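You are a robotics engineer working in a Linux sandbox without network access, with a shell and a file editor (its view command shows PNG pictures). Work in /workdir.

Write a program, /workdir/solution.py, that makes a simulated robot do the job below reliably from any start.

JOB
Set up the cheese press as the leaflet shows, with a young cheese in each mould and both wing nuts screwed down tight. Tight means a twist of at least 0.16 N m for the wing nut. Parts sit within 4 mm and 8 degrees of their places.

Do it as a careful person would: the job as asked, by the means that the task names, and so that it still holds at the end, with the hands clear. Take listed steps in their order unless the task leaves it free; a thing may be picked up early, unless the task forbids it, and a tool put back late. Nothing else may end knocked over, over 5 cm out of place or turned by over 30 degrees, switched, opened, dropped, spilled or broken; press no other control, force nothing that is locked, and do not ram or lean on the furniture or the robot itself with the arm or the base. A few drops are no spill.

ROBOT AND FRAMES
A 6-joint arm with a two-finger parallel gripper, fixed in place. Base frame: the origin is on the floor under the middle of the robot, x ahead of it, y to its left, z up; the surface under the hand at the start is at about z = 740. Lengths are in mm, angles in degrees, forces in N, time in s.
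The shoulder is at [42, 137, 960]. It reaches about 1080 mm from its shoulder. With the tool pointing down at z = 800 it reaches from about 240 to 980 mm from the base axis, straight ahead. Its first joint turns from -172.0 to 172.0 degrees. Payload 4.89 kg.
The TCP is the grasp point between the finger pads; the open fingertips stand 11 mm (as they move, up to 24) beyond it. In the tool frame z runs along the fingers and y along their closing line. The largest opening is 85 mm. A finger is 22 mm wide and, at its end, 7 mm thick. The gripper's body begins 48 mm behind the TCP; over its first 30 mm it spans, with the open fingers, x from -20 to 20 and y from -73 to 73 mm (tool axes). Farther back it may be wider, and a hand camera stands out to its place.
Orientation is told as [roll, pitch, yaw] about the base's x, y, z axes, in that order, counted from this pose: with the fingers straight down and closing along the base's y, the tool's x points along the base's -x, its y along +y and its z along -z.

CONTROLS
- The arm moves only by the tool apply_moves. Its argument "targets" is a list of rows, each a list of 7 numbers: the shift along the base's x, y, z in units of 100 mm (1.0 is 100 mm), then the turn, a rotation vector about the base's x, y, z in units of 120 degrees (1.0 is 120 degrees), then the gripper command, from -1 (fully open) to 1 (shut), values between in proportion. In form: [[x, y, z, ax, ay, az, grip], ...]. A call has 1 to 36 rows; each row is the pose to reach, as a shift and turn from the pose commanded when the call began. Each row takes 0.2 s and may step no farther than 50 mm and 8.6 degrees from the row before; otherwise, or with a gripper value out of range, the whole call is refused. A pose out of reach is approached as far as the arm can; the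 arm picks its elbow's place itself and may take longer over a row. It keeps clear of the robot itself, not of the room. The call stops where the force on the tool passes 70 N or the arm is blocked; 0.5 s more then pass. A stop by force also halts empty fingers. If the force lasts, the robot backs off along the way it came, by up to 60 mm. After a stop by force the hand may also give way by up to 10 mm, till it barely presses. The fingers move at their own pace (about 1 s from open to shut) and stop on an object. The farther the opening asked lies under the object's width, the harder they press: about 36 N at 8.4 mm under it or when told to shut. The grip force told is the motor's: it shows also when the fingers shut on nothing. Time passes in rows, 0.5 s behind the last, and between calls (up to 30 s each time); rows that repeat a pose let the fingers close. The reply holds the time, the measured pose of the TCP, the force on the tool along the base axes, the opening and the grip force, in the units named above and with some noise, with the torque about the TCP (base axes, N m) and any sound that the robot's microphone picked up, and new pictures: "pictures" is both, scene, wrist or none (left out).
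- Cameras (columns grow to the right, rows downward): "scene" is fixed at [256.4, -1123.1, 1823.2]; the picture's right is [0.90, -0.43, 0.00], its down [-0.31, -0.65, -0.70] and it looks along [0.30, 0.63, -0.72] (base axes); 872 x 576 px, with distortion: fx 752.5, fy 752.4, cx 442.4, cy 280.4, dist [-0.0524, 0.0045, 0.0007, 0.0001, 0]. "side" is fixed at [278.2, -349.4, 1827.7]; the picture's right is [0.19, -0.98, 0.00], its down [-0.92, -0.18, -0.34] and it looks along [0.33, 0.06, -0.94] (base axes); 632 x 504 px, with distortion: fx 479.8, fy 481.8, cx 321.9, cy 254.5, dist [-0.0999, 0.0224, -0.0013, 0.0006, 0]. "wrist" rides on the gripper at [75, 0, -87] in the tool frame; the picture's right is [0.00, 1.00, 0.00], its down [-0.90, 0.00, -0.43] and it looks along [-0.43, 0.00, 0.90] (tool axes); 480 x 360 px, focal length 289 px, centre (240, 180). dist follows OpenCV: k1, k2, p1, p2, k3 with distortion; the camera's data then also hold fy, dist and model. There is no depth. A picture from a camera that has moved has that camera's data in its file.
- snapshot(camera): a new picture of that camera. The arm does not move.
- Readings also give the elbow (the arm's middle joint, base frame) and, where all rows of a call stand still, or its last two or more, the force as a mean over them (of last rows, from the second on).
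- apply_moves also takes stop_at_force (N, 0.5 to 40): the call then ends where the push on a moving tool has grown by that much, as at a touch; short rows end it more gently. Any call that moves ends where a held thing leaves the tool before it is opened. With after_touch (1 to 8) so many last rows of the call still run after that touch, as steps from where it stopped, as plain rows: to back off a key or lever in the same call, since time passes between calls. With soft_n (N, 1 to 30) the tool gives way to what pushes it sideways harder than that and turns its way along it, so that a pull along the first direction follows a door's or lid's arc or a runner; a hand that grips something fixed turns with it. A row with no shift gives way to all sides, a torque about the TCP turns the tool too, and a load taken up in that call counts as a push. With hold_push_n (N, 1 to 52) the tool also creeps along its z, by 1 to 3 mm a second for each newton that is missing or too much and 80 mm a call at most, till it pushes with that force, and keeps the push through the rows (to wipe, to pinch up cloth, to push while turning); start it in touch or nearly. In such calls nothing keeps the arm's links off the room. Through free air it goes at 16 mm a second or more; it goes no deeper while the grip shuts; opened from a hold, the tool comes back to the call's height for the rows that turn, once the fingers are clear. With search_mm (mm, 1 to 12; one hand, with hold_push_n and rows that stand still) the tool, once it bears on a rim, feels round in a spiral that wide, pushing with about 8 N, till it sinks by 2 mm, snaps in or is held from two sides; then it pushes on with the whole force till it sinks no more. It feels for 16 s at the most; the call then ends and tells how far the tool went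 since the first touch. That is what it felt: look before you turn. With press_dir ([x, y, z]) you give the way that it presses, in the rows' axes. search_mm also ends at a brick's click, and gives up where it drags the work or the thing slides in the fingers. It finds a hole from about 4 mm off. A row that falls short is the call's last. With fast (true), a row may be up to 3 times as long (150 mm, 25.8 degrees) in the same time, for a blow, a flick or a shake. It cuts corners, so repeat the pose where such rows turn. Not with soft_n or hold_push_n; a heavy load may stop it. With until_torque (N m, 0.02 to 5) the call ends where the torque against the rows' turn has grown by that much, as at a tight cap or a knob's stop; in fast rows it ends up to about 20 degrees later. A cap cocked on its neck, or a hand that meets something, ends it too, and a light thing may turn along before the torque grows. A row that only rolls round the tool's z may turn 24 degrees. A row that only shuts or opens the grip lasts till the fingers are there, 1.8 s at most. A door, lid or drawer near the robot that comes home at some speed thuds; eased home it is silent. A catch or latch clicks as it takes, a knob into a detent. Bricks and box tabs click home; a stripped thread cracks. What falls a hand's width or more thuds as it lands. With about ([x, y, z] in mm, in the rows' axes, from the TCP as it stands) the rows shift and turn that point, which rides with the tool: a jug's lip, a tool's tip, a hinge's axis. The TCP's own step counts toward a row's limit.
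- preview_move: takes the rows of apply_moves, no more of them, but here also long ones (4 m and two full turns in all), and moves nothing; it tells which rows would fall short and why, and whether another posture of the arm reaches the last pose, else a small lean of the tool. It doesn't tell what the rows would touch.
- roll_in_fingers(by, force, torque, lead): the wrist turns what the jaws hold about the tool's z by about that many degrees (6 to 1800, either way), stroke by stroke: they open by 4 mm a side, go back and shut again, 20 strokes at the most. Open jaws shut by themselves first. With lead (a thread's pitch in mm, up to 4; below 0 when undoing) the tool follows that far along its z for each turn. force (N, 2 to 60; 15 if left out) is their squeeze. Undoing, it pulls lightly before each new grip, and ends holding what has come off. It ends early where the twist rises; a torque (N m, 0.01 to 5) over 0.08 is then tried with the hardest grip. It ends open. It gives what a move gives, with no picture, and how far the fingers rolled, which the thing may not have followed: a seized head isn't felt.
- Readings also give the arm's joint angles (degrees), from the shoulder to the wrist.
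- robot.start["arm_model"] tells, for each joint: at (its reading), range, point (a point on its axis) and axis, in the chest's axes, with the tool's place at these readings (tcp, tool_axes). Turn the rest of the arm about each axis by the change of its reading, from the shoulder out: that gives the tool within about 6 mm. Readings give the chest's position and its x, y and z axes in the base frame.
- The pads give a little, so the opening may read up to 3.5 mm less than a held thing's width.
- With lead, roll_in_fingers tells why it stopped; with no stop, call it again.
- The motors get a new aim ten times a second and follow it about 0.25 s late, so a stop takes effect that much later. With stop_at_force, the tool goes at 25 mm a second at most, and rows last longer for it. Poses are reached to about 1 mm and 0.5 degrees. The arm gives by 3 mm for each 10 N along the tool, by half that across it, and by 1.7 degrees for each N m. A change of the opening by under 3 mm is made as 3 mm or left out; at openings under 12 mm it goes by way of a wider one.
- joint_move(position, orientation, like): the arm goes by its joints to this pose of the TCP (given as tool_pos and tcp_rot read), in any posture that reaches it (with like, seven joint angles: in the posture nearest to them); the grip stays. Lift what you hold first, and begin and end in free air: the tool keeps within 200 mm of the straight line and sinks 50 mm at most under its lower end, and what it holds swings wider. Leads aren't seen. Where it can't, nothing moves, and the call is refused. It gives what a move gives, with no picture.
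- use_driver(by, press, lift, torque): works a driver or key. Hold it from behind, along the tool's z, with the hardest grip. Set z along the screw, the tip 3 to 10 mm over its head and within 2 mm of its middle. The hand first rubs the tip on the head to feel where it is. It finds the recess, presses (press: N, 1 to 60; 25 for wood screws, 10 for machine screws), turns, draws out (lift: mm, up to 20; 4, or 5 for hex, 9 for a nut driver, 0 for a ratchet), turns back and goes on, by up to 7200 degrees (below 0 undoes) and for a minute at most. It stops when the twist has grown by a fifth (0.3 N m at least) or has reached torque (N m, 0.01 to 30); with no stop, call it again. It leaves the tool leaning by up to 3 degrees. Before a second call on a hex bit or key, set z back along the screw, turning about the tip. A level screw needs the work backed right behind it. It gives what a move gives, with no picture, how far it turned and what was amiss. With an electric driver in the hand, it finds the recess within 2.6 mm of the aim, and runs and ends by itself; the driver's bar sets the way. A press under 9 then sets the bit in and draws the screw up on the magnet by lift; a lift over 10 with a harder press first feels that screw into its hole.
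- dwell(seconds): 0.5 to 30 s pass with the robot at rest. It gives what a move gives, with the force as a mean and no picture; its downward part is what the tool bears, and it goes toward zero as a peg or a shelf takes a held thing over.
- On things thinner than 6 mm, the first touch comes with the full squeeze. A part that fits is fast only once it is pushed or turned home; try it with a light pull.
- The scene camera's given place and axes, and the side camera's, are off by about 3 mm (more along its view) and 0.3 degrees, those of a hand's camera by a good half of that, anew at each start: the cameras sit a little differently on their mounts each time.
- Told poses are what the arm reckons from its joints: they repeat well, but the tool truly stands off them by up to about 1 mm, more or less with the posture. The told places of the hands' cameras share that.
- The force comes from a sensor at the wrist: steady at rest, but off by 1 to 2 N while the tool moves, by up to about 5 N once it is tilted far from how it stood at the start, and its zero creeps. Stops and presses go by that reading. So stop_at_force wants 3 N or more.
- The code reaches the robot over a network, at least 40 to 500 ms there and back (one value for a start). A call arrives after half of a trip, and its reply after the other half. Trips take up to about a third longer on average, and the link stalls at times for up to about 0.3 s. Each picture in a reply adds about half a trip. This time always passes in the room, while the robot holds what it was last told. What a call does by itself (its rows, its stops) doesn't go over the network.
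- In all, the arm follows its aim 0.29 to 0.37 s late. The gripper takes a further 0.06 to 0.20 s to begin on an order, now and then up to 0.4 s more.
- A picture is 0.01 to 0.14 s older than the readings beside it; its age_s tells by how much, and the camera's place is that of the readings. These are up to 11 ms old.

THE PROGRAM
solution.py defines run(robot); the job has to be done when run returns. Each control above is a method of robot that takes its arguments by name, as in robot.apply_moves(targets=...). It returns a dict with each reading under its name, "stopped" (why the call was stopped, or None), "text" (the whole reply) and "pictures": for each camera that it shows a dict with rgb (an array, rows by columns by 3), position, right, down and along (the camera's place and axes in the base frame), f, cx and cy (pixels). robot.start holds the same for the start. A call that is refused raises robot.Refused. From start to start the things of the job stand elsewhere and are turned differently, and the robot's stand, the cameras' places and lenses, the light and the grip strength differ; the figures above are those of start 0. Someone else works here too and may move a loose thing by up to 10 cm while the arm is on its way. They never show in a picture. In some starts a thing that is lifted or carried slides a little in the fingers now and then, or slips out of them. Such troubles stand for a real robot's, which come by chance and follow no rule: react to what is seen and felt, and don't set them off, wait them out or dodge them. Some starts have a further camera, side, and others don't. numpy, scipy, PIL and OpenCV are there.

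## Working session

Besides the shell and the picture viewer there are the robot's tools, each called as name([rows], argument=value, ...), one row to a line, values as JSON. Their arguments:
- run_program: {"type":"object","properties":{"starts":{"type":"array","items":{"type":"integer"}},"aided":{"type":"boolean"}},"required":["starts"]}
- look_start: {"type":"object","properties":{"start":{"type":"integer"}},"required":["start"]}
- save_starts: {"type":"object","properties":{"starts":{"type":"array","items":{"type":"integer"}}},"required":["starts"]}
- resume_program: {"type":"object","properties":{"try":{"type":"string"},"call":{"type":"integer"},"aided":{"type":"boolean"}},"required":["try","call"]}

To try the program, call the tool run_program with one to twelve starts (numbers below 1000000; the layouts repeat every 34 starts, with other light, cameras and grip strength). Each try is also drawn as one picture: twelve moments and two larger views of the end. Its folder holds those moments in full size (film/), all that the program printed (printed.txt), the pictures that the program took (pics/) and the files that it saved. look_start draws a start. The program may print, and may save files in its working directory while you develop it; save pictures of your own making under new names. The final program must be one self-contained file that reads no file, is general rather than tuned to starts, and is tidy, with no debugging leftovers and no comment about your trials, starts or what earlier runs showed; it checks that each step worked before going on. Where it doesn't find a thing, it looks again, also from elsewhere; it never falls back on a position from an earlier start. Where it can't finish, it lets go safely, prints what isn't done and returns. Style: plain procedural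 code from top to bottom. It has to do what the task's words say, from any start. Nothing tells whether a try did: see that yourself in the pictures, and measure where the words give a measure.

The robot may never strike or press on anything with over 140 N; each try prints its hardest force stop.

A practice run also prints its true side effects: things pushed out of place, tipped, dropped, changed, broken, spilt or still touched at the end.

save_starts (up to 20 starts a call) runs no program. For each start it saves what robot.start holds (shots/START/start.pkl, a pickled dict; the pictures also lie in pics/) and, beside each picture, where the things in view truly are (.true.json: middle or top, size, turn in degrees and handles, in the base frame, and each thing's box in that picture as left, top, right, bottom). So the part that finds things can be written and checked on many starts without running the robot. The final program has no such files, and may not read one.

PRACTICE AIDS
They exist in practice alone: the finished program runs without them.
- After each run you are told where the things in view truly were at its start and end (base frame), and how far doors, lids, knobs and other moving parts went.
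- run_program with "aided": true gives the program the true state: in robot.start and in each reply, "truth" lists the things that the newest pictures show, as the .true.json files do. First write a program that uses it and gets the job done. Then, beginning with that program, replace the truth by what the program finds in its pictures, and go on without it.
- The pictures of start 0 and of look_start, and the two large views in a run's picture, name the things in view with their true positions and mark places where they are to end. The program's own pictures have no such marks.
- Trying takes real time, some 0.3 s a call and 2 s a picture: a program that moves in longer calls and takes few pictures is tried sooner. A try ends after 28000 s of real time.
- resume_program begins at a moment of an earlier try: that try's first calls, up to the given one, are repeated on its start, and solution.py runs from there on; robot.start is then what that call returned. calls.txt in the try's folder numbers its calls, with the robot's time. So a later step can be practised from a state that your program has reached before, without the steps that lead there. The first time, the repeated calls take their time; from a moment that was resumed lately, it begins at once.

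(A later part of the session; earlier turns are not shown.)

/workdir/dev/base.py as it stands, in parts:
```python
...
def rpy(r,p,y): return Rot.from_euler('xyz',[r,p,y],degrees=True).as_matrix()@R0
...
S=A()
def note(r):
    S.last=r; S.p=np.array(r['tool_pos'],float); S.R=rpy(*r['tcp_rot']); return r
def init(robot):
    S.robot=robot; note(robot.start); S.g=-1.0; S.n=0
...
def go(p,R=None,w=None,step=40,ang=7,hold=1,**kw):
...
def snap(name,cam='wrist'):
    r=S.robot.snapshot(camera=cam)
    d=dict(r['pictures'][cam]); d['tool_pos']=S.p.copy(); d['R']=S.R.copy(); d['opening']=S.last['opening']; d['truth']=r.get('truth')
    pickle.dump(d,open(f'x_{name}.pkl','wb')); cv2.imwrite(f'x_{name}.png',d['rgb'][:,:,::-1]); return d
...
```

View /workdir/dev/v.png

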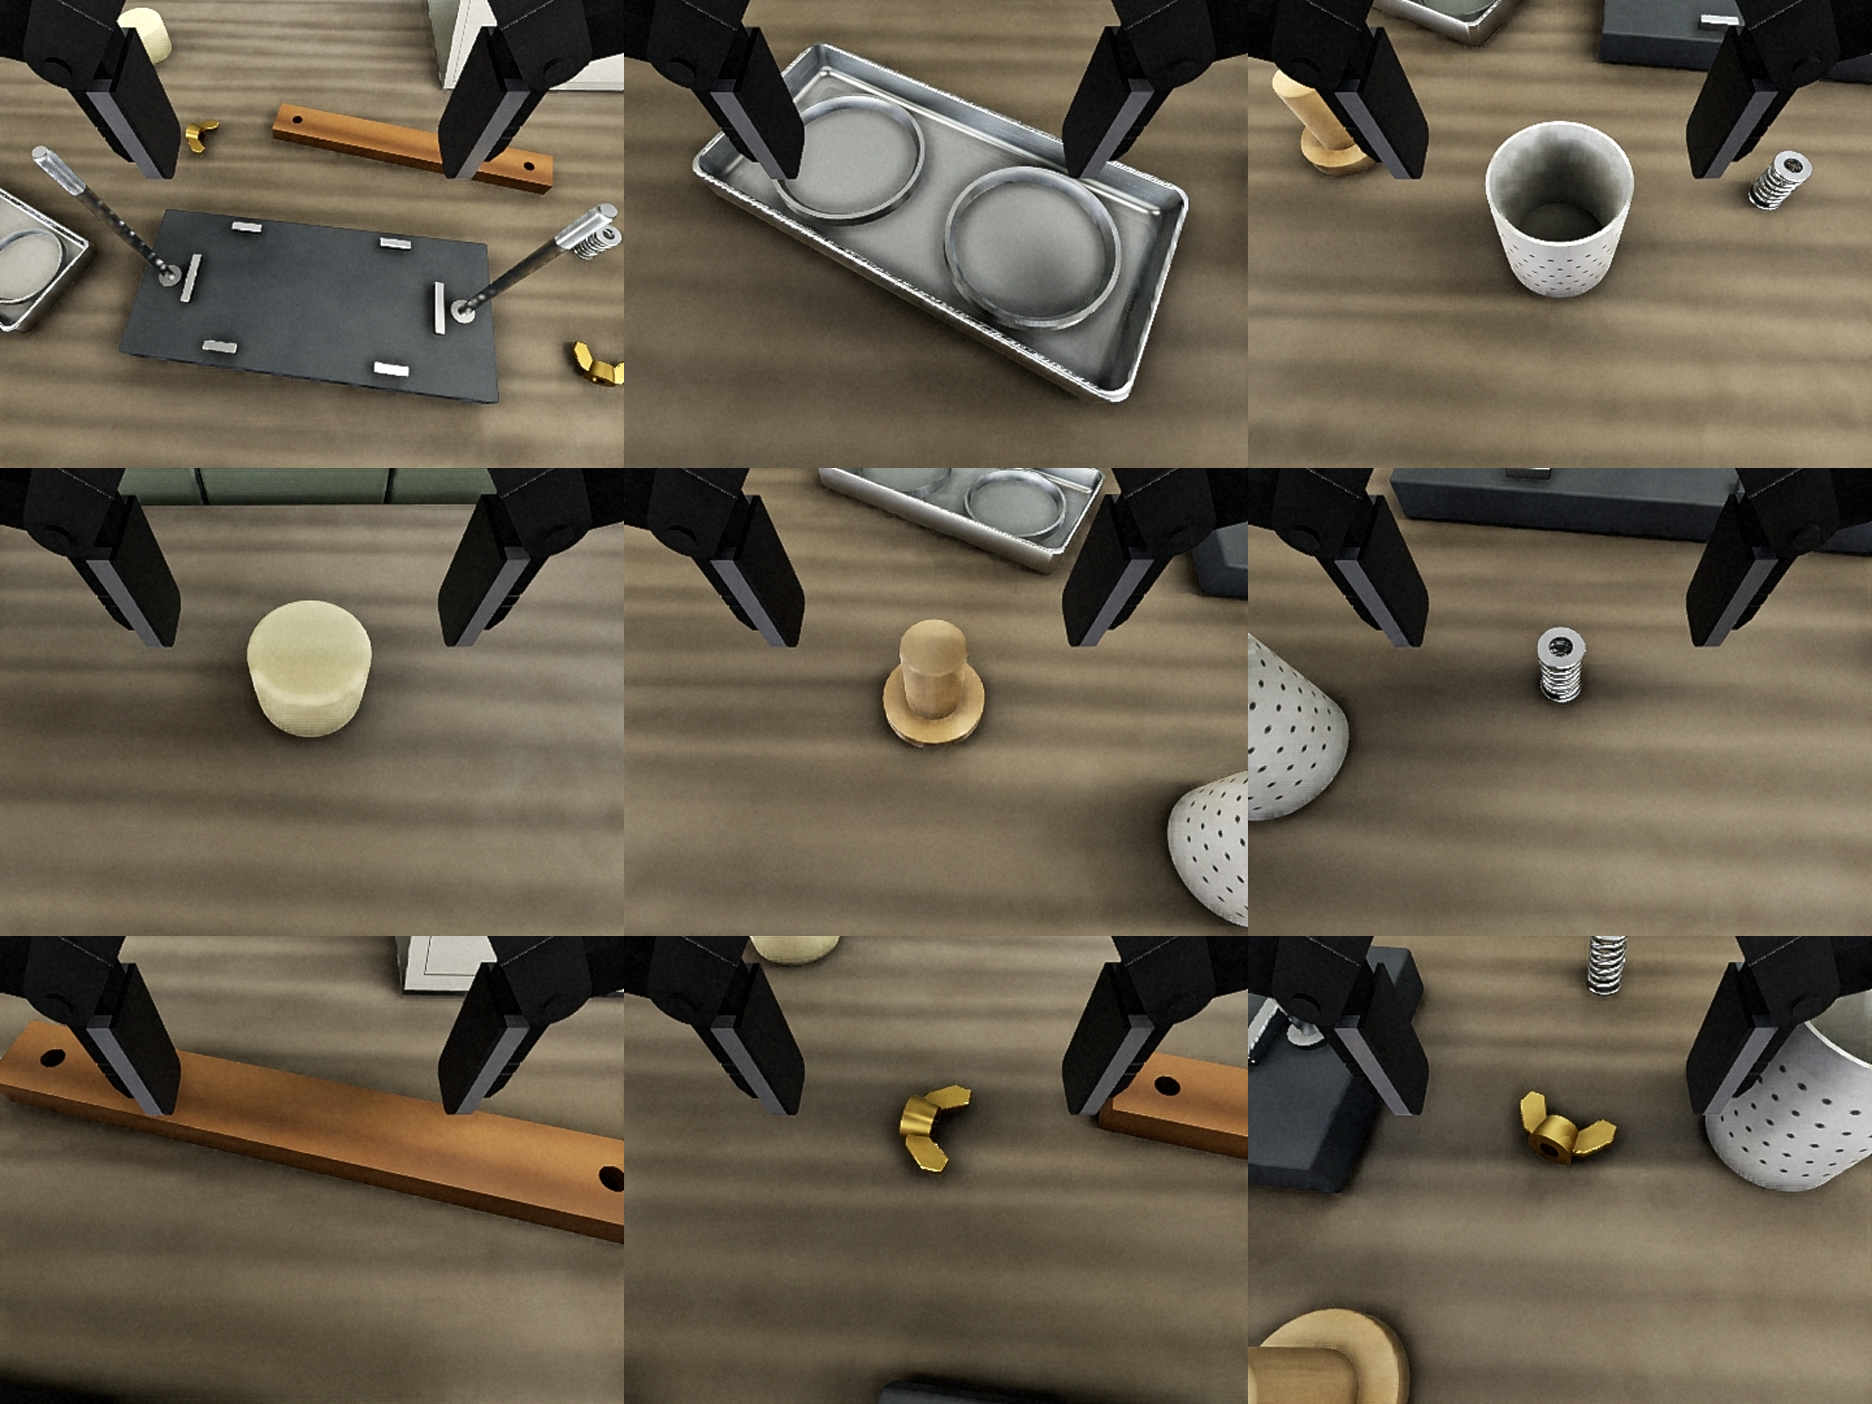

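```bash
cd /workdir; cat > dev/reach.py <<'E'
import json, numpy as np, cv2
def truth(s):
    out=[]
    for c in ('scene','side','wrist'):
        for t in json.load(open(f'/workdir/shots/{s}/pics/000_{c}.true.json'))['things']:
            if not any(o['name']==t['name'] and o['centre']==t['centre'] for o in out): out.append(t)
    return out
if __name__=='__main__':
  tiles=[]
  for s in range(34):
    T=truth(s); far=[]
    im=np.full((330,270,3),255,np.uint8); y0=[t for t in T if 'slate' in t['name']][0]['centre'][1]
    P=lambda x,y:(int((x-280)*.33),int(165-(y-y0)*.33))
    cv2.circle(im,P(60,0),int(915*.33),(0,0,255),1)
    for t in T:
        r=np.hypot(t['centre'][0]-60,t['centre'][1])
        if r>880 and 'leaf' not in t['name']: far.append(f"{t['name'].split()[-1]} {r:.0f}"+(f" yaw-az {(t['yaw']-np.degrees(np.arctan2(t['centre'][1],t['centre'][0]-60))+180)%360-180:.0f}" if 'nut' in t['name'] else ''))
        if t['tilt'] not in (0,90) or (t['tilt']==90)!=('nut' in t['name']): far.append('TILT '+str(t))
        col={'slate':(0,0,0),'tray':(150,150,150),'mould':(255,0,0),'cheese':(0,200,200),'follower':(0,140,255),'spring':(255,0,255),'bar':(0,60,150),'nut':(0,160,0),'leaflet':(200,200,0)}[t['name'].split()[-1]]
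        x,y=t['centre'][:2]
        if t['size'][0]==t['size'][1]: cv2.circle(im,P(x,y),int(t['size'][0]/2*.33),col,-1)
        else:
            a=np.radians(t['yaw']);u=np.array([np.cos(a),np.sin(a)]);v=np.array([-u[1],u[0]])
            cv2.fillPoly(im,[np.array([P(*(np.array([x,y])+i*u*t['size'][0]/2+j*v*t['size'][1]/2)) for i,j in((1,1),(1,-1),(-1,-1),(-1,1))])],col)
    sl=[t for t in T if 'slate' in t['name']][0]
    print(s,len(T),sl['centre'][:2],sl['yaw'],far)
    cv2.putText(im,str(s),(5,20),0,.7,(0,0,255),2); cv2.rectangle(im,(0,0),(269,329),(0,0,0)); tiles.append(im)
  tiles.append(tiles[0]*0)
  cv2.imwrite('dev/v.png',np.vstack([np.hstack(tiles[i:i+7]) for i in range(0,35,7)]))
E
python3 dev/reach.py
```

```text
0 13 [581.0, -173.0] -97.0 []
1 13 [773.0, 294.0] -87.0 ['cheese 908', 'follower 1052', 'spring 914']
2 13 [739.0, 261.0] -88.0 ['cheese 933', 'bar 893']
3 13 [725.0, 315.0] -86.0 ['mould 1011', 'spring 911']
4 14 [664.0, 289.0] -90.0 ['follower 968', 'nut 954 yaw-az -156']
5 13 [673.0, 250.0] -90.0 ['bar 894']
6 13 [731.0, 200.0] -90.0 ['spring 935']
7 13 [679.0, 216.0] -94.0 []
8 13 [723.0, 250.0] -90.0 ['nut 938 yaw-az 13']
9 13 [689.0, 226.0] -89.0 ['mould 890', 'cheese 996', 'follower 910', 'spring 929']
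10 13 [672.0, 305.0] -85.0 ['mould 918', 'follower 904']
11 13 [734.0, 266.0] -92.0 ['mould 1031', 'cheese 895', 'nut 920 yaw-az -153']
12 13 [637.0, 217.0] -89.0 []
13 13 [778.0, 348.0] -84.0 ['mould 887', 'follower 1013', 'spring 1065', 'bar 922', 'nut 958 yaw-az 149']
14 13 [684.0, -6.0] -86.0 []
15 13 [722.0, 316.0] -91.0 ['mould 886', 'follower 970']
16 13 [739.0, 170.0] -88.0 ['mould 951', 'follower 888']
17 13 [792.0, 176.0] -88.0 ['follower 899', 'bar 1012']
18 13 [739.0, 376.0] -91.0 ['mould 943', 'follower 1051', 'nut 972 yaw-az 82']
19 13 [682.0, 379.0] -96.0 ['cheese 1025', 'follower 893', 'spring 896']
20 14 [673.0, 350.0] -90.0 ['cheese 885', 'follower 1004', 'bar 907']
21 13 [781.0, 225.0] -94.0 ['follower 978', 'nut 983 yaw-az -107']
22 13 [807.0, 244.0] -93.0 ['follower 1068', 'spring 1002', 'bar 930']
23 13 [623.0, 250.0] -90.0 ['cheese 951']
24 13 [685.0, 274.0] 88.0 ['bar 910']
25 13 [789.0, 282.0] -90.0 ['mould 973', 'follower 896', 'spring 917', 'spring 961', 'bar 881']
26 13 [634.0, 358.0] -93.0 ['cheese 933', 'follower 897', 'spring 897']
27 13 [730.0, 214.0] -86.0 ['follower 971', 'nut 946 yaw-az 18']
28 13 [673.0, 300.0] -90.0 ['follower 917', 'bar 998', 'nut 885 yaw-az 7']
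29 13 [758.0, 184.0] -92.0 ['cheese 940', 'bar 948']
30 13 [781.0, 267.0] -85.0 ['mould 1061', 'cheese 899', 'follower 961', 'nut 922 yaw-az -28']
31 13 [719.0, 377.0] -85.0 ['follower 1049', 'spring 899', 'bar 895', 'nut 943 yaw-az 151']
32 13 [629.0, 310.0] -86.0 ['follower 894', 'nut 903 yaw-az 158']
33 13 [723.0, 250.0] -90.0 ['mould 911', 'nut 917 yaw-az -171']
```

View /workdir/dev/v.png

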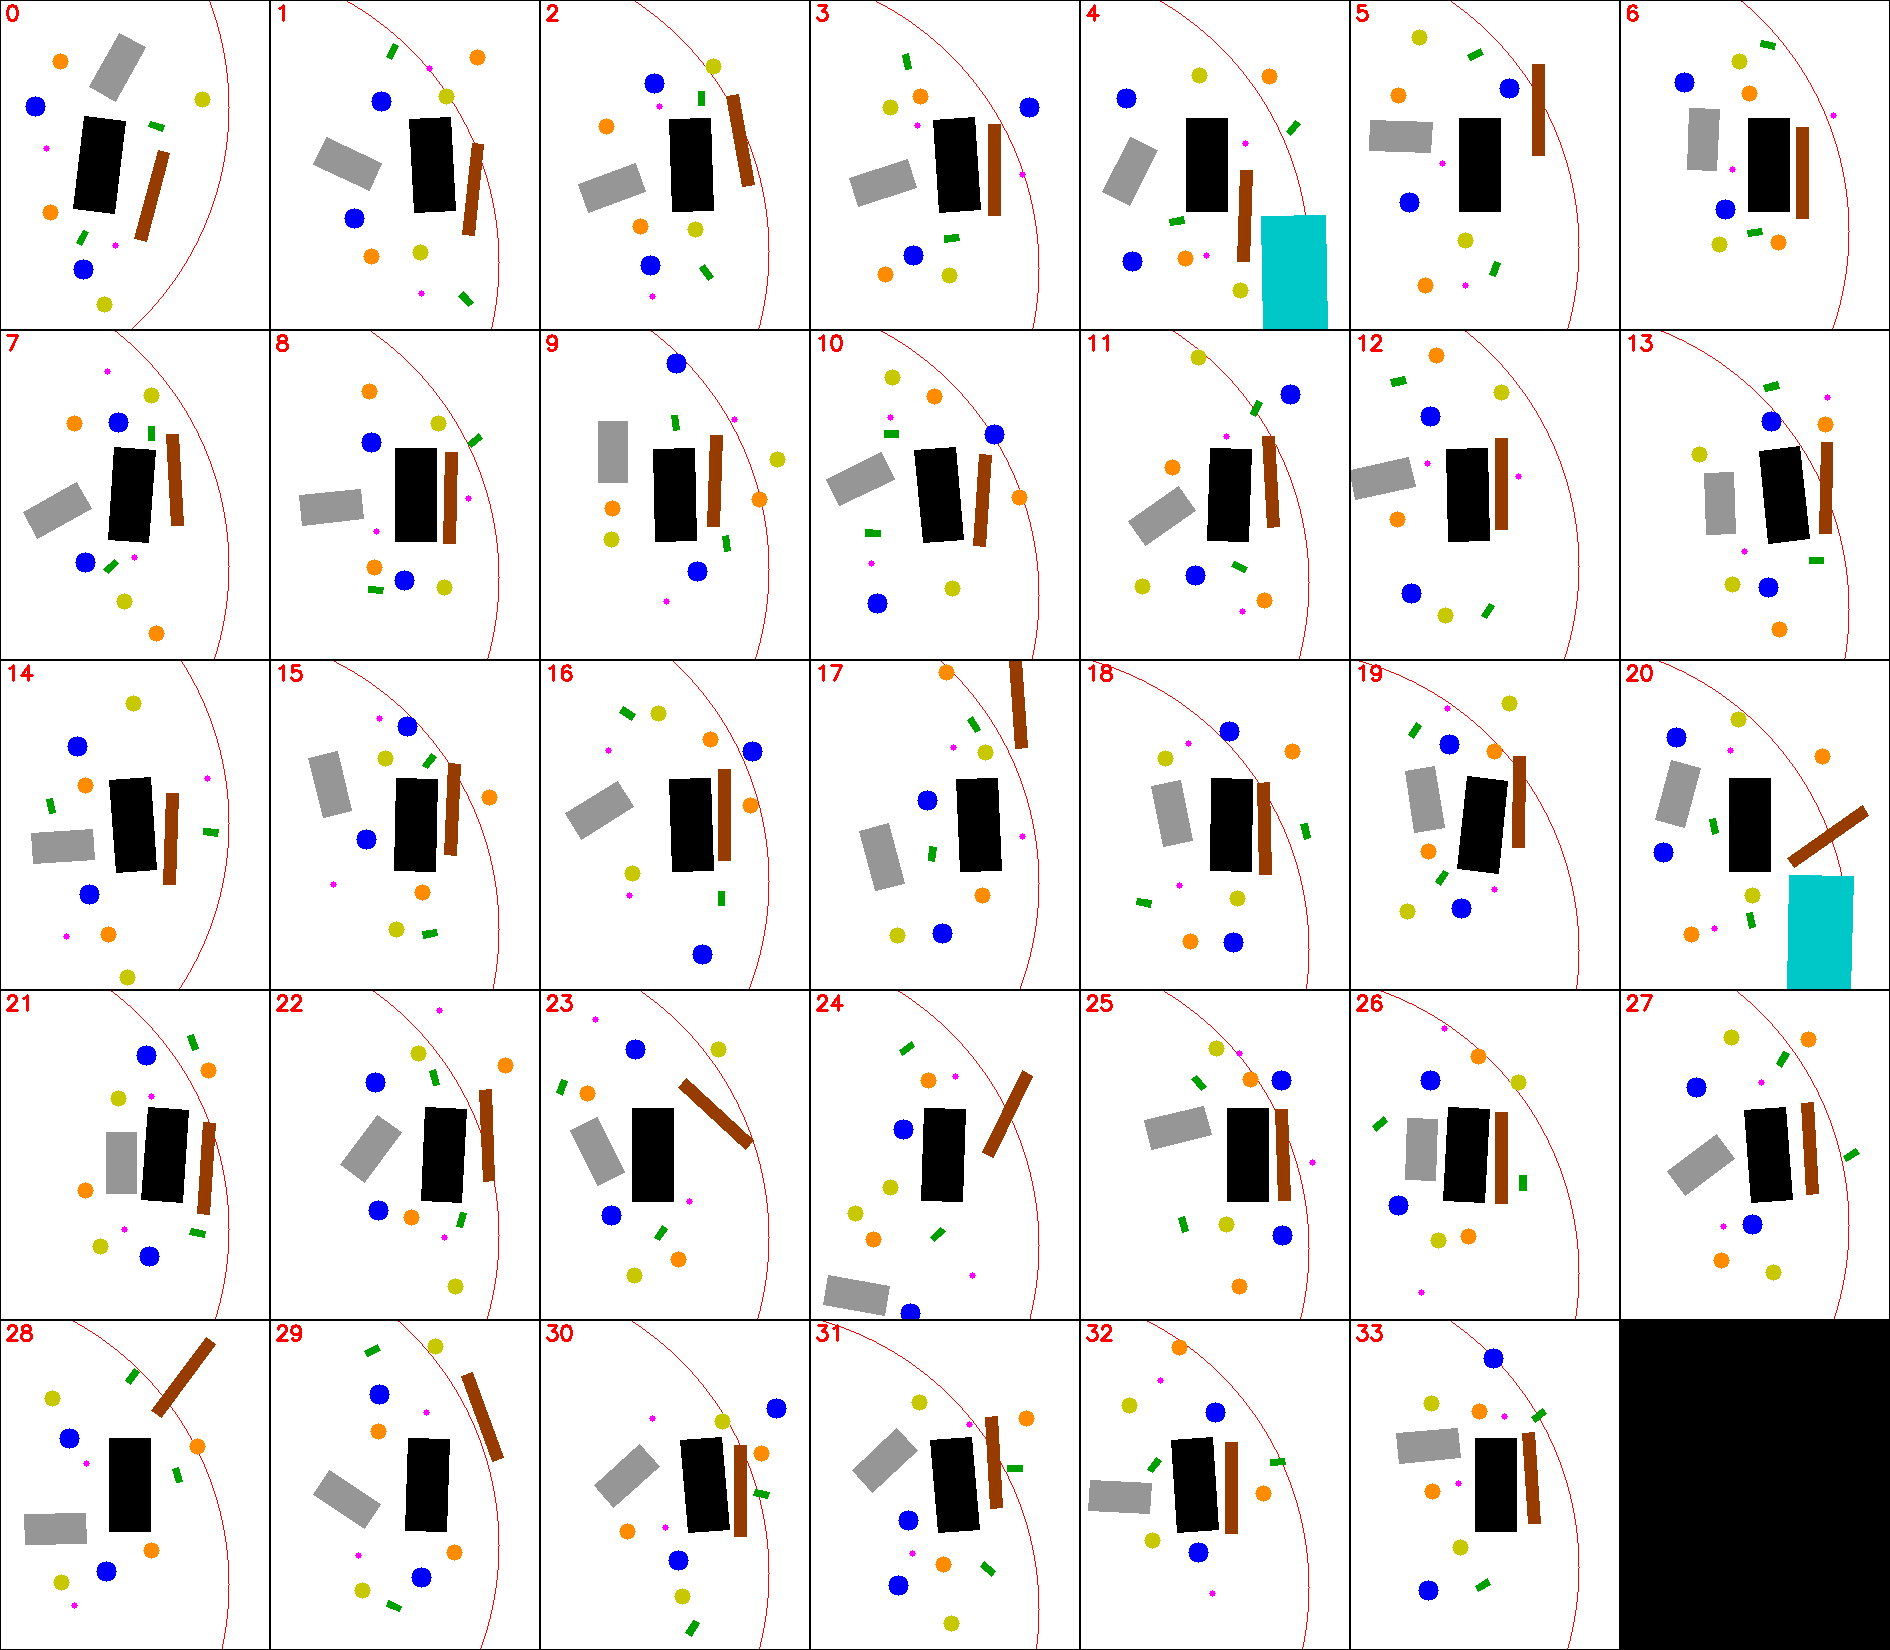

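```bash
cd /workdir; python3 - <<'E'
import pickle,numpy as np,sys
sys.path.insert(0,'dev'); from base import *; from reach import truth
sz=set()
for s in range(40):
    d=pickle.load(open(f'shots/{s}/start.pkl','rb')); w=d['pictures']['wrist']; R=rpy(*d['tcp_rot'])
    if s%4==0: print(s,np.round(R.T@(w['position']-d['tool_pos']),1),np.round(R.T@w['along'],3),np.round(R.T@w['right'],3),w['f'],w['cx'],w['cy'],w['rgb'].shape,[k for k in w if k in('dist','fy')], d['pictures']['scene']['f'],d['pictures']['scene']['dist'])
    for t in truth(s): sz.add((t['name'],tuple(t['size']),tuple(t['foot_top_z'])))
for x in sorted(sz): print(x)
E
cat > dev/e2.py <<'E'
def run(robot):
    init(robot)
    T=robot.start['truth']
    def views(name,c,z,yaws,back=0):
        for y in yaws:
            R=rpy(0,0,y); go([S.p[0],S.p[1],max(S.p[2],z)])
            p=np.array([c[0],c[1],z])+R@np.array([back,0,0.])
            if abs(y-S.last['tcp_rot'][2])>150: go(p,rpy(0,0,(y+S.last['tcp_rot'][2])/2))
            go(p,R,hold=2); snap(f'{name}_{y}')
    def up(): go([S.p[0],S.p[1],1000],rpy(0,0,0))
    def over(c): up(); go([c[0],c[1],1000])
    c=T[0]['centre']; a=np.radians(T[0]['yaw']); u=np.array([np.cos(a),np.sin(a),0])
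    over(c); views('slate',c,1000,[-97,-7,83,135],0)
    over(c); views('slatelow',c,850,[-7],0)
    for sg in(1,-1):
        q=c+u*116*sg; over(q); views(f'rod{sg}',q,955,[-97,-7,83],-20)
    for i,z in((1,800),(2,845),(3,810),(4,830),(9,800),(10,900),(11,782)):
        c=T[i]['centre']; over(c); views(T[i]['name'].split()[-1],c,z,[-109,-19,71],-20)
    up()
    go([600,-100,1000],rpy(0,0,0))
    for w in (85,70,55,44,36,26,19,10,0):
        r=go(S.p,w=w,hold=6); print(w,r['opening'],r['finger_force']); snap(f'fing_{w}')
    go([500,300,1000])
    for w in (85,70,55,44,36,19,0):
        go([500,300,775],w=w,hold=4); r=go([500,300,740],stop_at_force=3,step=2,hold=0); a=S.p.copy(); r2=note(robot.dwell(seconds=1)); print(w,r['stopped'],r['opening'],a,S.p,r2['contact_force']); go([500,300,775])
    print(r['text']); up()
E
cat dev/base.py dev/e2.py > solution.py
```

```text
0 [ 74.2  -0.7 -86.9] [-0.429 -0.     0.903] [0.001 1.    0.   ] 288.6 240.0 180.0 (360, 480, 3) [] 752.5 [-0.0524  0.0045  0.0007  0.0001  0.    ]
4 [ 74.1   0.4 -87.1] [-0.431 -0.002  0.902] [-0.001  1.     0.001] 288.6 240.0 180.0 (360, 480, 3) [] 752.5 [-0.0524  0.0045  0.0007  0.0001  0.    ]
8 [ 74.8  -0.4 -87.3] [-0.431  0.     0.902] [ 0.  1. -0.] 288.6 240.0 180.0 (360, 480, 3) [] 752.5 [-0.0524  0.0045  0.0007  0.0001  0.    ]
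12 [ 74.7  -0.7 -87.1] [-0.431 -0.001  0.902] [-0.     1.     0.001] 288.6 240.0 180.0 (360, 480, 3) [] 645.8 [-0.0524  0.0045  0.0007  0.0001  0.    ]
16 [ 75.5   0.9 -87.2] [-0.432 -0.001  0.902] [-0.001  1.     0.001] 288.6 240.0 180.0 (360, 480, 3) [] 642.2 [-0.0524  0.0045  0.0007  0.0001  0.    ]
20 [ 75.9   0.4 -87.2] [-0.43  -0.001  0.903] [0.002 1.    0.002] 288.6 240.0 180.0 (360, 480, 3) [] 612.4 [-0.0524  0.0045  0.0007  0.0001  0.    ]
24 [ 74.9   0.2 -87. ] [-0.432  0.     0.902] [-0.001  1.    -0.001] 288.6 240.0 180.0 (360, 480, 3) [] 667.8 [-0.0524  0.0045  0.0007  0.0001  0.    ]
28 [ 75.4  -0.9 -86.9] [-0.43   0.     0.903] [0.002 1.    0.   ] 288.6 240.0 180.0 (360, 480, 3) [] 752.5 [-0.0524  0.0045  0.0007  0.0001  0.    ]
32 [ 75.8   0.4 -87. ] [-0.432  0.001  0.902] [-0.     1.    -0.001] 288.6 240.0 180.0 (360, 480, 3) [] 640.3 [-0.0524  0.0045  0.0007  0.0001  0.    ]
36 [ 75.3   0.5 -86.9] [-0.431 -0.001  0.902] [-0.     1.     0.001] 288.6 240.0 180.0 (360, 480, 3) [] 752.5 [-0.0524  0.0045  0.0007  0.0001  0.    ]
('beech follower', (52.0, 52.0, 56.0), (740.0, 796.0))
('cheese mould', (61.0, 61.0, 70.0), (740.0, 810.0))
('cheese press leaflet', (420.0, 193.0, 265.0), (740.0, 1005.0))
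('cheese press slate', (280.0, 124.0, 188.0), (740.0, 928.0))
('oak press bar', (276.0, 36.0, 16.0), (740.0, 756.0))
('press spring', (20.0, 20.0, 32.0), (740.0, 772.0))
('whey tray', (186.0, 90.0, 20.0), (740.0, 760.0))
('wing nut', (44.0, 19.0, 23.0), (740.0, 759.0))
('young cheese', (52.0, 52.0, 40.0), (740.0, 780.0))
```

run_program(starts=[0], aided=true)

```text
start 0: the program ran to its end; ended at 304 s after 168 calls; force stops 0; side effects: none; picture: runs/004_start0/film.png
truly, at the start (base frame, mm): cheese press slate middle [581.0, -173.0, 834.0], turned -97.0 degrees; whey tray middle [635.0, 123.0, 750.0], turned -119.0 degrees; cheese mould middle [388.0, 3.0, 775.0], turned 64.0 degrees; young cheese middle [893.0, 26.0, 760.0], turned -47.0 degrees; beech follower middle [462.0, 140.0, 768.0], turned -154.0 degrees; press spring middle [421.0, -122.0, 756.0], turned 176.0 degrees; cheese mould middle [534.0, -489.0, 775.0], turned -130.0 degrees; young cheese middle [596.0, -595.0, 760.0], turned 113.0 degrees; beech follower middle [432.0, -317.0, 768.0], turned -32.0 degrees; press spring middle [631.0, -418.0, 756.0], turned -22.0 degrees; oak press bar middle [741.0, -268.0, 748.0], turned -105.0 degrees; wing nut middle [755.0, -56.0, 749.0], turned -19.0 degrees; wing nut middle [530.0, -394.0, 749.0], turned 63.0 degrees
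truly, at the end (base frame, mm): cheese press slate middle [581.0, -173.0, 834.0], turned -97.0 degrees; whey tray middle [635.0, 123.0, 750.0], turned -119.0 degrees; cheese mould middle [388.0, 3.0, 775.0], turned 64.0 degrees; young cheese middle [893.0, 26.0, 760.0], turned -47.0 degrees; beech follower middle [462.0, 140.0, 768.0], turned -154.0 degrees; press spring middle [421.0, -122.0, 756.0], turned 176.0 degrees; cheese mould middle [534.0, -489.0, 775.0], turned -130.0 degrees; young cheese middle [596.0, -595.0, 760.0], turned 113.0 degrees; beech follower middle [432.0, -317.0, 768.0], turned -32.0 degrees; press spring middle [631.0, -418.0, 756.0], turned -22.0 degrees; oak press bar middle [741.0, -268.0, 748.0], turned -105.0 degrees; wing nut middle [755.0, -56.0, 749.0], turned -19.0 degrees; wing nut middle [530.0, -394.0, 749.0], turned 63.0 degrees
85 85.3 0.1
70 70.6 0.1
55 55.1 0.1
44 44.3 0.1
36 36.4 0.0
26 26.3 0.0
19 19.1 0.0
10 10.4 0.2
0 0.0 26.5
85 stopped in row 14: the force on the tool changed by as much as was asked; the commanded pose now lies on the row's line, as far along as the tool got 85.3 [500.6 299.6 751.9] [500.7 299.6 751.9] [0.4, 0.0, 0.6]
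70 stopped in row 12: the force on the tool changed by as much as was asked; the commanded pose now lies on the row's line, as far along as the tool got 70.6 [499.8 300.1 757.1] [499.9 300.1 757.1] [0.3, -0.2, 0.1]
55 stopped in row 10: the force on the tool changed by as much as was asked; the commanded pose now lies on the row's line, as far along as the tool got 55.1 [500.1 300.1 761. ] [500.1 300.  761.1] [0.5, -0.1, 0.5]
44 stopped in row 9: the force on the tool changed by as much as was asked; the commanded pose now lies on the row's line, as far along as the tool got 44.3 [500.  300.2 762.7] [500.  300.2 762.7] [0.6, 0.0, 0.1]
36 stopped in row 8: the force on the tool changed by as much as was asked; the commanded pose now lies on the row's line, as far along as the tool got 36.4 [500.2 300.3 763.7] [500.2 300.3 763.8] [0.3, 0.4, 0.2]
19 stopped in row 8: the force on the tool changed by as much as was asked; the commanded pose now lies on the row's line, as far along as the tool got 19.1 [501.  299.9 765.2] [501.  299.9 765.2] [0.2, 0.0, 0.6]
0 stopped in row 8: the force on the tool changed by as much as was asked; the commanded pose now lies on the row's line, as far along as the tool got 0.0 [499.8 300.3 764.8] [499.8 300.3 764.8] [0.3, -0.1, 0.5]
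time_s: 299.3
tool_pos: [499.8, 300.3, 764.8]
tcp_rot: [0.1, 0.2, 0.0]
contact_force: [0.6, -0.1, 0.7]
torque: [0.02, 0.05, 0.0]
opening: 0.0
finger_force: 25.7
joint angles: [19.7, 28.2, 0.0, 118.5, 146.6, 89.8, 19.7]
elbow: [246.9, 74.0, 1335.1]
joints allow a turn about the tool's z of: [150.0, -190.0]
chest position: [0.1, 0.0, 959.9]
chest axes: [[1.0, 0.0, 0.0], [0.0, 1.0, 0.0], [0.0, 0.0, 1.0]]
stopped in row 8: the force on the tool changed by as much as was asked; the commanded pose now lies on the row's line, as far along as the tool got
```

```bash
ls /workdir/runs
```

```text
003_start0
004_start0
```

```bash
cd /workdir/runs/004_start0; ls x_*.png | tr '\n' ' '; python3 - <<'E'
import cv2,numpy as np,pickle,glob
for f in sorted(glob.glob('x_*.pkl'))[::5]:
    w=pickle.load(open(f,'rb')); R=w['R']
    print(f,np.round(R.T@(w['position']-w['tool_pos']),1),np.round(R.T@w['along'],4),np.round(R.T@w['right'],4))
def crop(n,x0,y0,w,h,s): return cv2.resize(cv2.imread(f'x_{n}.png')[y0:y0+h,x0:x0+w],None,fx=s,fy=s,interpolation=cv2.INTER_CUBIC)
r1=np.hstack([crop(n,165,140,150,150,4) for n in('nut_-109','nut_-19','nut_71')])
r2=np.hstack([crop(n,165,130,150,150,4) for n in('rod1_-7','spring_-19','follower_-19')])
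r3=np.hstack([crop(n,90,0,300,300,2) for n in('slatelow_-7','tray_-109','mould_-19')])
cv2.imwrite('/workdir/dev/v.png',np.vstack([r1,r2,r3]))
E
```

```text
x_bar_-109.png x_bar_-19.png x_bar_71.png x_cheese_-109.png x_cheese_-19.png x_cheese_71.png x_fing_0.png x_fing_10.png x_fing_19.png x_fing_26.png x_fing_36.png x_fing_44.png x_fing_55.png x_fing_70.png x_fing_85.png x_follower_-109.png x_follower_-19.png x_follower_71.png x_mould_-109.png x_mould_-19.png x_mould_71.png x_nut_-109.png x_nut_-19.png x_nut_71.png x_rod-1_-7.png x_rod-1_-97.png x_rod-1_83.png x_rod1_-7.png x_rod1_-97.png x_rod1_83.png x_slate_-7.png x_slate_-97.png x_slate_135.png x_slate_83.png x_slatelow_-7.png x_spring_-109.png x_spring_-19.png x_spring_71.png x_tray_-109.png x_tray_-19.png x_tray_71.png x_bar_-109.pkl [ 74.5   0.7 -86.9] [-0.4312 -0.0011  0.9023] [0.0012 1.0001 0.0017]
x_cheese_71.pkl [ 75.4  -0.7 -86.9] [-4.310e-01  9.000e-04  9.024e-01] [ 1.3e-03  1.0e+00 -4.0e-04]
x_fing_36.pkl [ 74.5  -0.8 -87. ] [-0.4294  0.001   0.9032] [ 5.e-04  1.e+00 -9.e-04]
x_follower_-109.pkl [ 74.9   0.8 -86.8] [-4.309e-01 -5.000e-04  9.025e-01] [4.e-04 1.e+00 9.e-04]
x_mould_71.pkl [ 75.4  -0.7 -87. ] [-0.4306  0.0018  0.9026] [ 5.000e-04  9.999e-01 -1.800e-03]
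x_rod-1_-97.pkl [ 74.4   0.5 -87. ] [-0.43   -0.0011  0.9029] [9.0000e-04 1.0001e+00 1.8000e-03]
x_slate_-7.pkl [ 74.6  -0.8 -87.1] [-4.296e-01 -6.000e-04  9.031e-01] [-2.0000e-04  1.0001e+00  6.0000e-04]
x_spring_-109.pkl [ 74.6   0.7 -86.8] [-0.4303  0.      0.9028] [1.200e-03 9.999e-01 4.000e-04]
x_tray_71.pkl [ 75.6  -1.  -86.9] [-0.4307  0.0019  0.9024] [ 9.0e-04  1.0e+00 -1.7e-03]
```

View /workdir/dev/v.png

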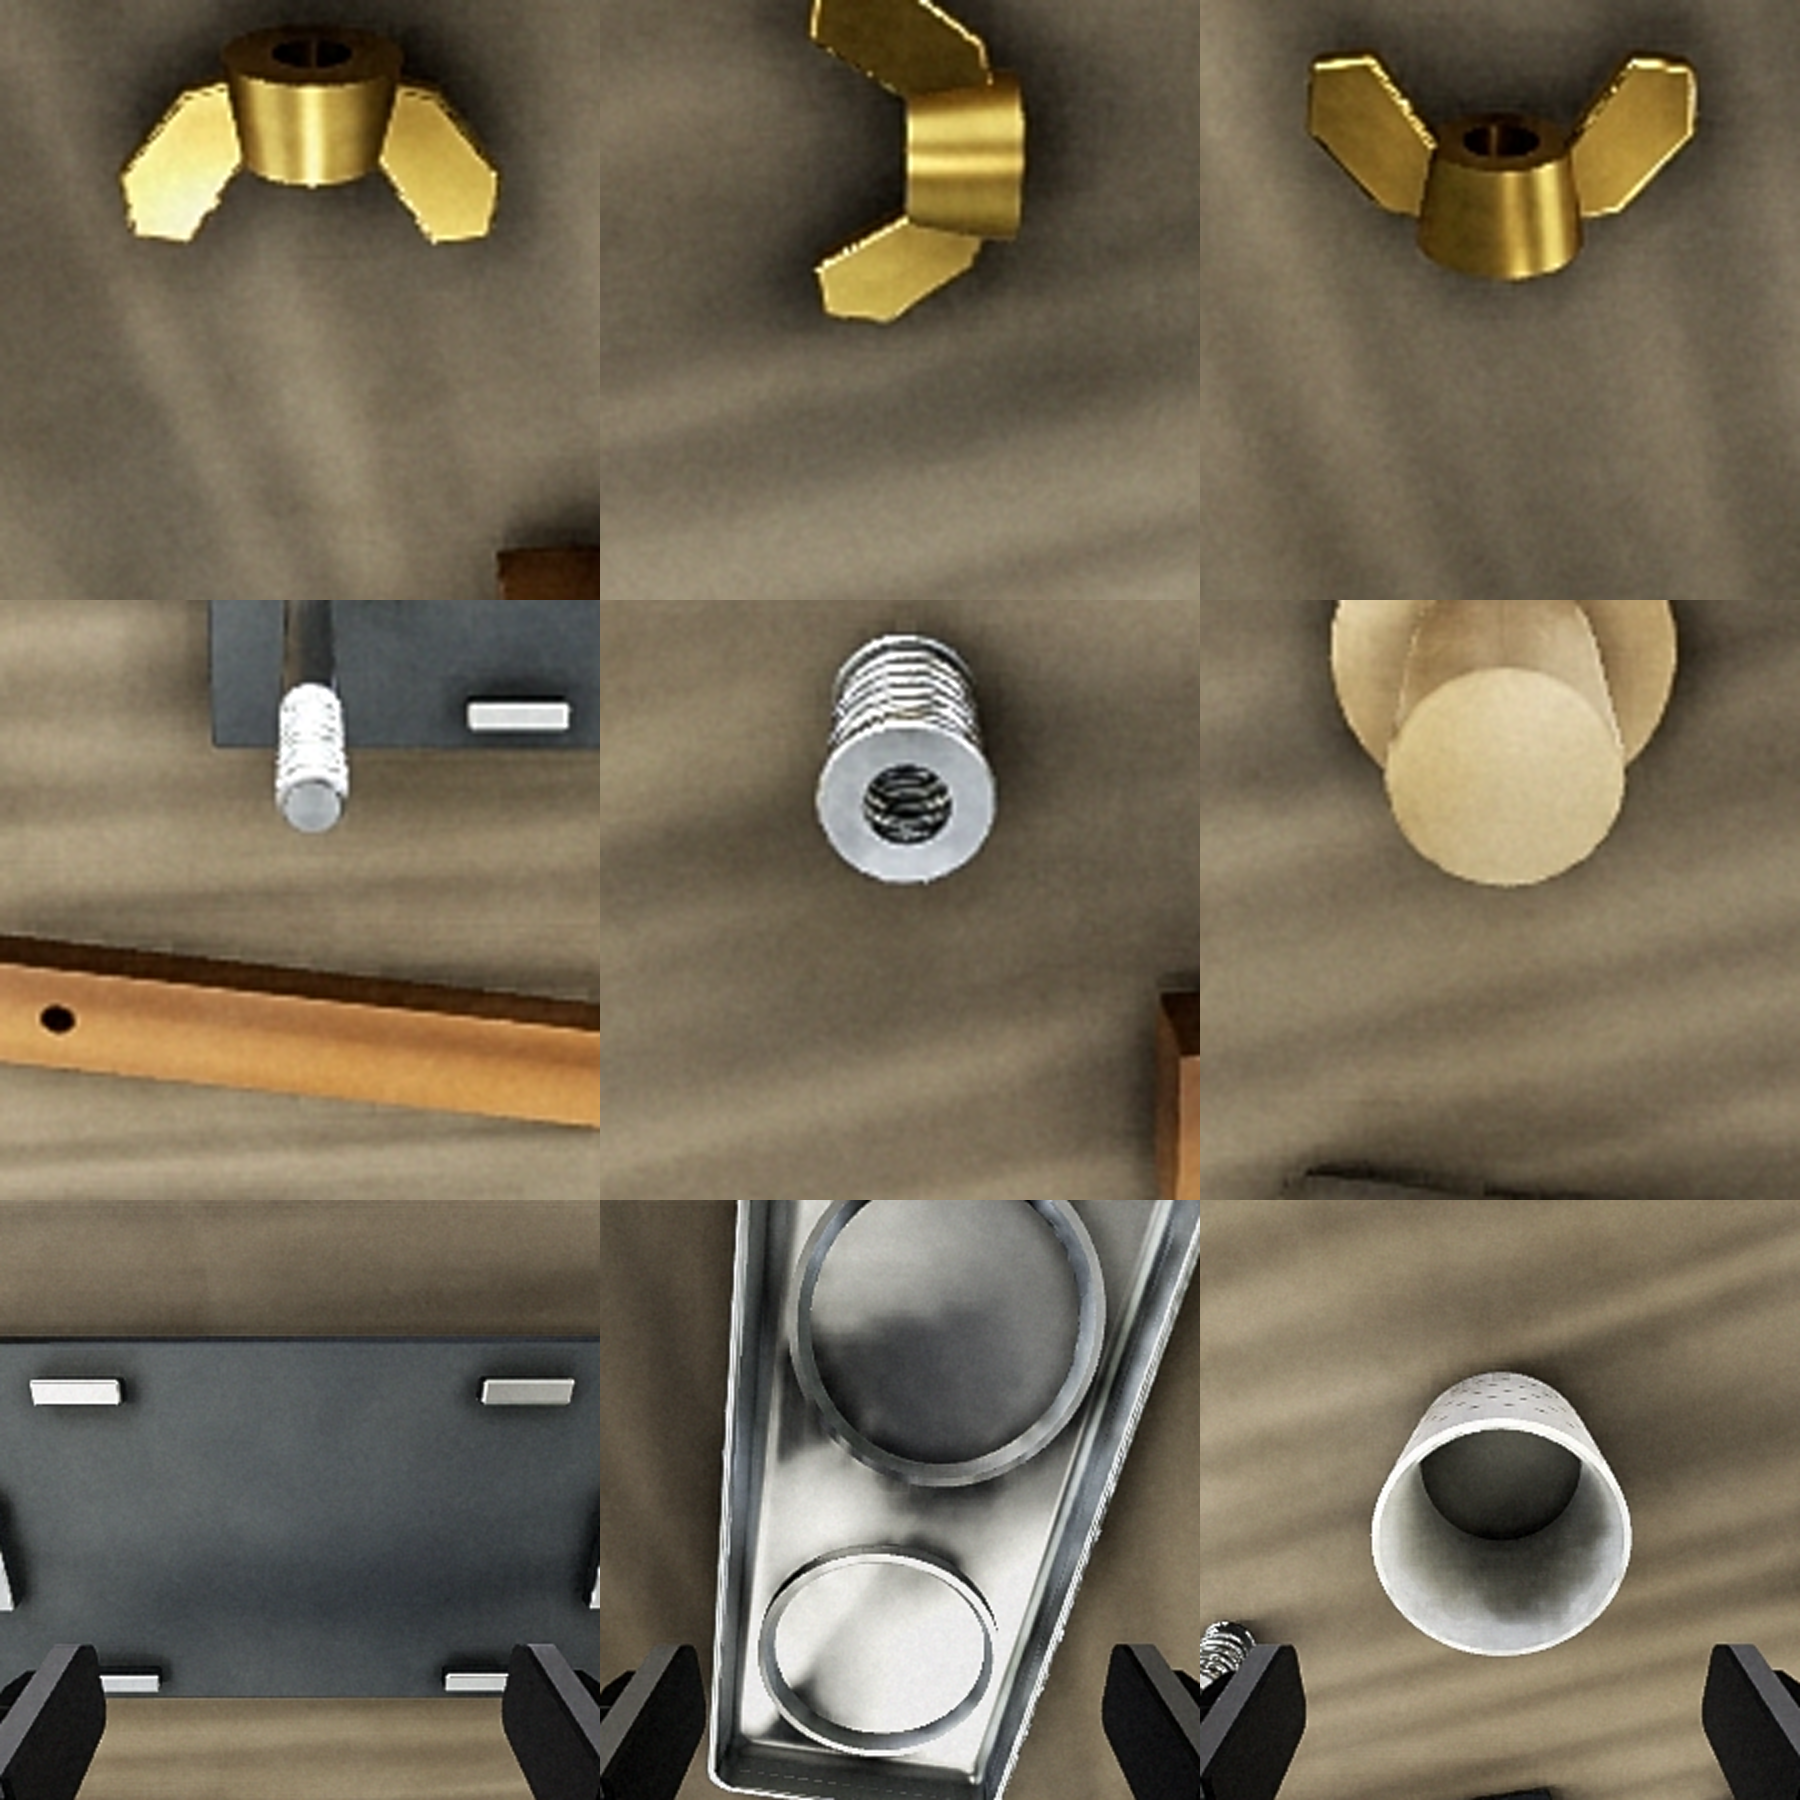

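```bash
cd /workdir; cat > dev/ortho.py <<'E'
import cv2,numpy as np,pickle,glob
def load(n,run='004_start0'): return pickle.load(open(f'/workdir/runs/{run}/x_{n}.pkl','rb'))
def proj(w,P):
    d=P-w['position']; z=d@w['along']; return np.stack([w['cx']+w['f']*(d@w['right'])/z,w['cy']+w['f']*(d@w['down'])/z],-1)
def ortho(w,c,u,v,L,W,s,tick=10):
    a=(np.arange(int(L*s))+.5)/s-L/2; b=(np.arange(int(W*s))+.5)/s-W/2
    P=np.array(c)+a[None,:,None]*np.array(u)+b[:,None,None]*np.array(v)
    q=(proj(w,P)-.5).astype(np.float32)
    im=cv2.remap(np.ascontiguousarray(w['rgb'][:,:,::-1]),q[...,0],q[...,1],cv2.INTER_CUBIC)
    for i in np.arange(-(L//2//tick)*tick,L/2,tick):
        for j in np.arange(-(W//2//tick)*tick,W/2,tick):
            cv2.circle(im,(int((i+L/2)*s),int((j+W/2)*s)),3 if i==0 or j==0 else 1,(0,0,255),-1)
    return im
def ax(y): a=np.radians(y); return np.array([np.cos(a),np.sin(a),0]),np.array([np.sin(a),-np.cos(a),0])
if __name__=='__main__':
    D=[]
    for f in sorted(glob.glob('/workdir/runs/004_start0/x_*.pkl')):
        w=pickle.load(open(f,'rb')); D.append(w['position']-w['tool_pos']-w['R']@[75,0,-87])
    print(np.mean(D,0),np.std(D,0))
    u,v=ax(-97)
    r1=ortho(load('slate_-7'),[581,-173,760],u,v,300,140,6)
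    u,v=ax(-119)
    r2=ortho(load('tray_-19'),[635,123,748],u,v,200,100,6)
    u,v=ax(-19)
    r3=ortho(load('nut_71'),[755,-56,751],u,v,60,60,10,5)
    cv2.imwrite('/workdir/dev/v.png',np.vstack([r1,np.hstack([r2,r3])]))
E
python3 dev/ortho.py
```

```text
[ 0.42095046 -0.72339626 -0.05408946] [0.15620206 0.14740875 0.11977514]
```

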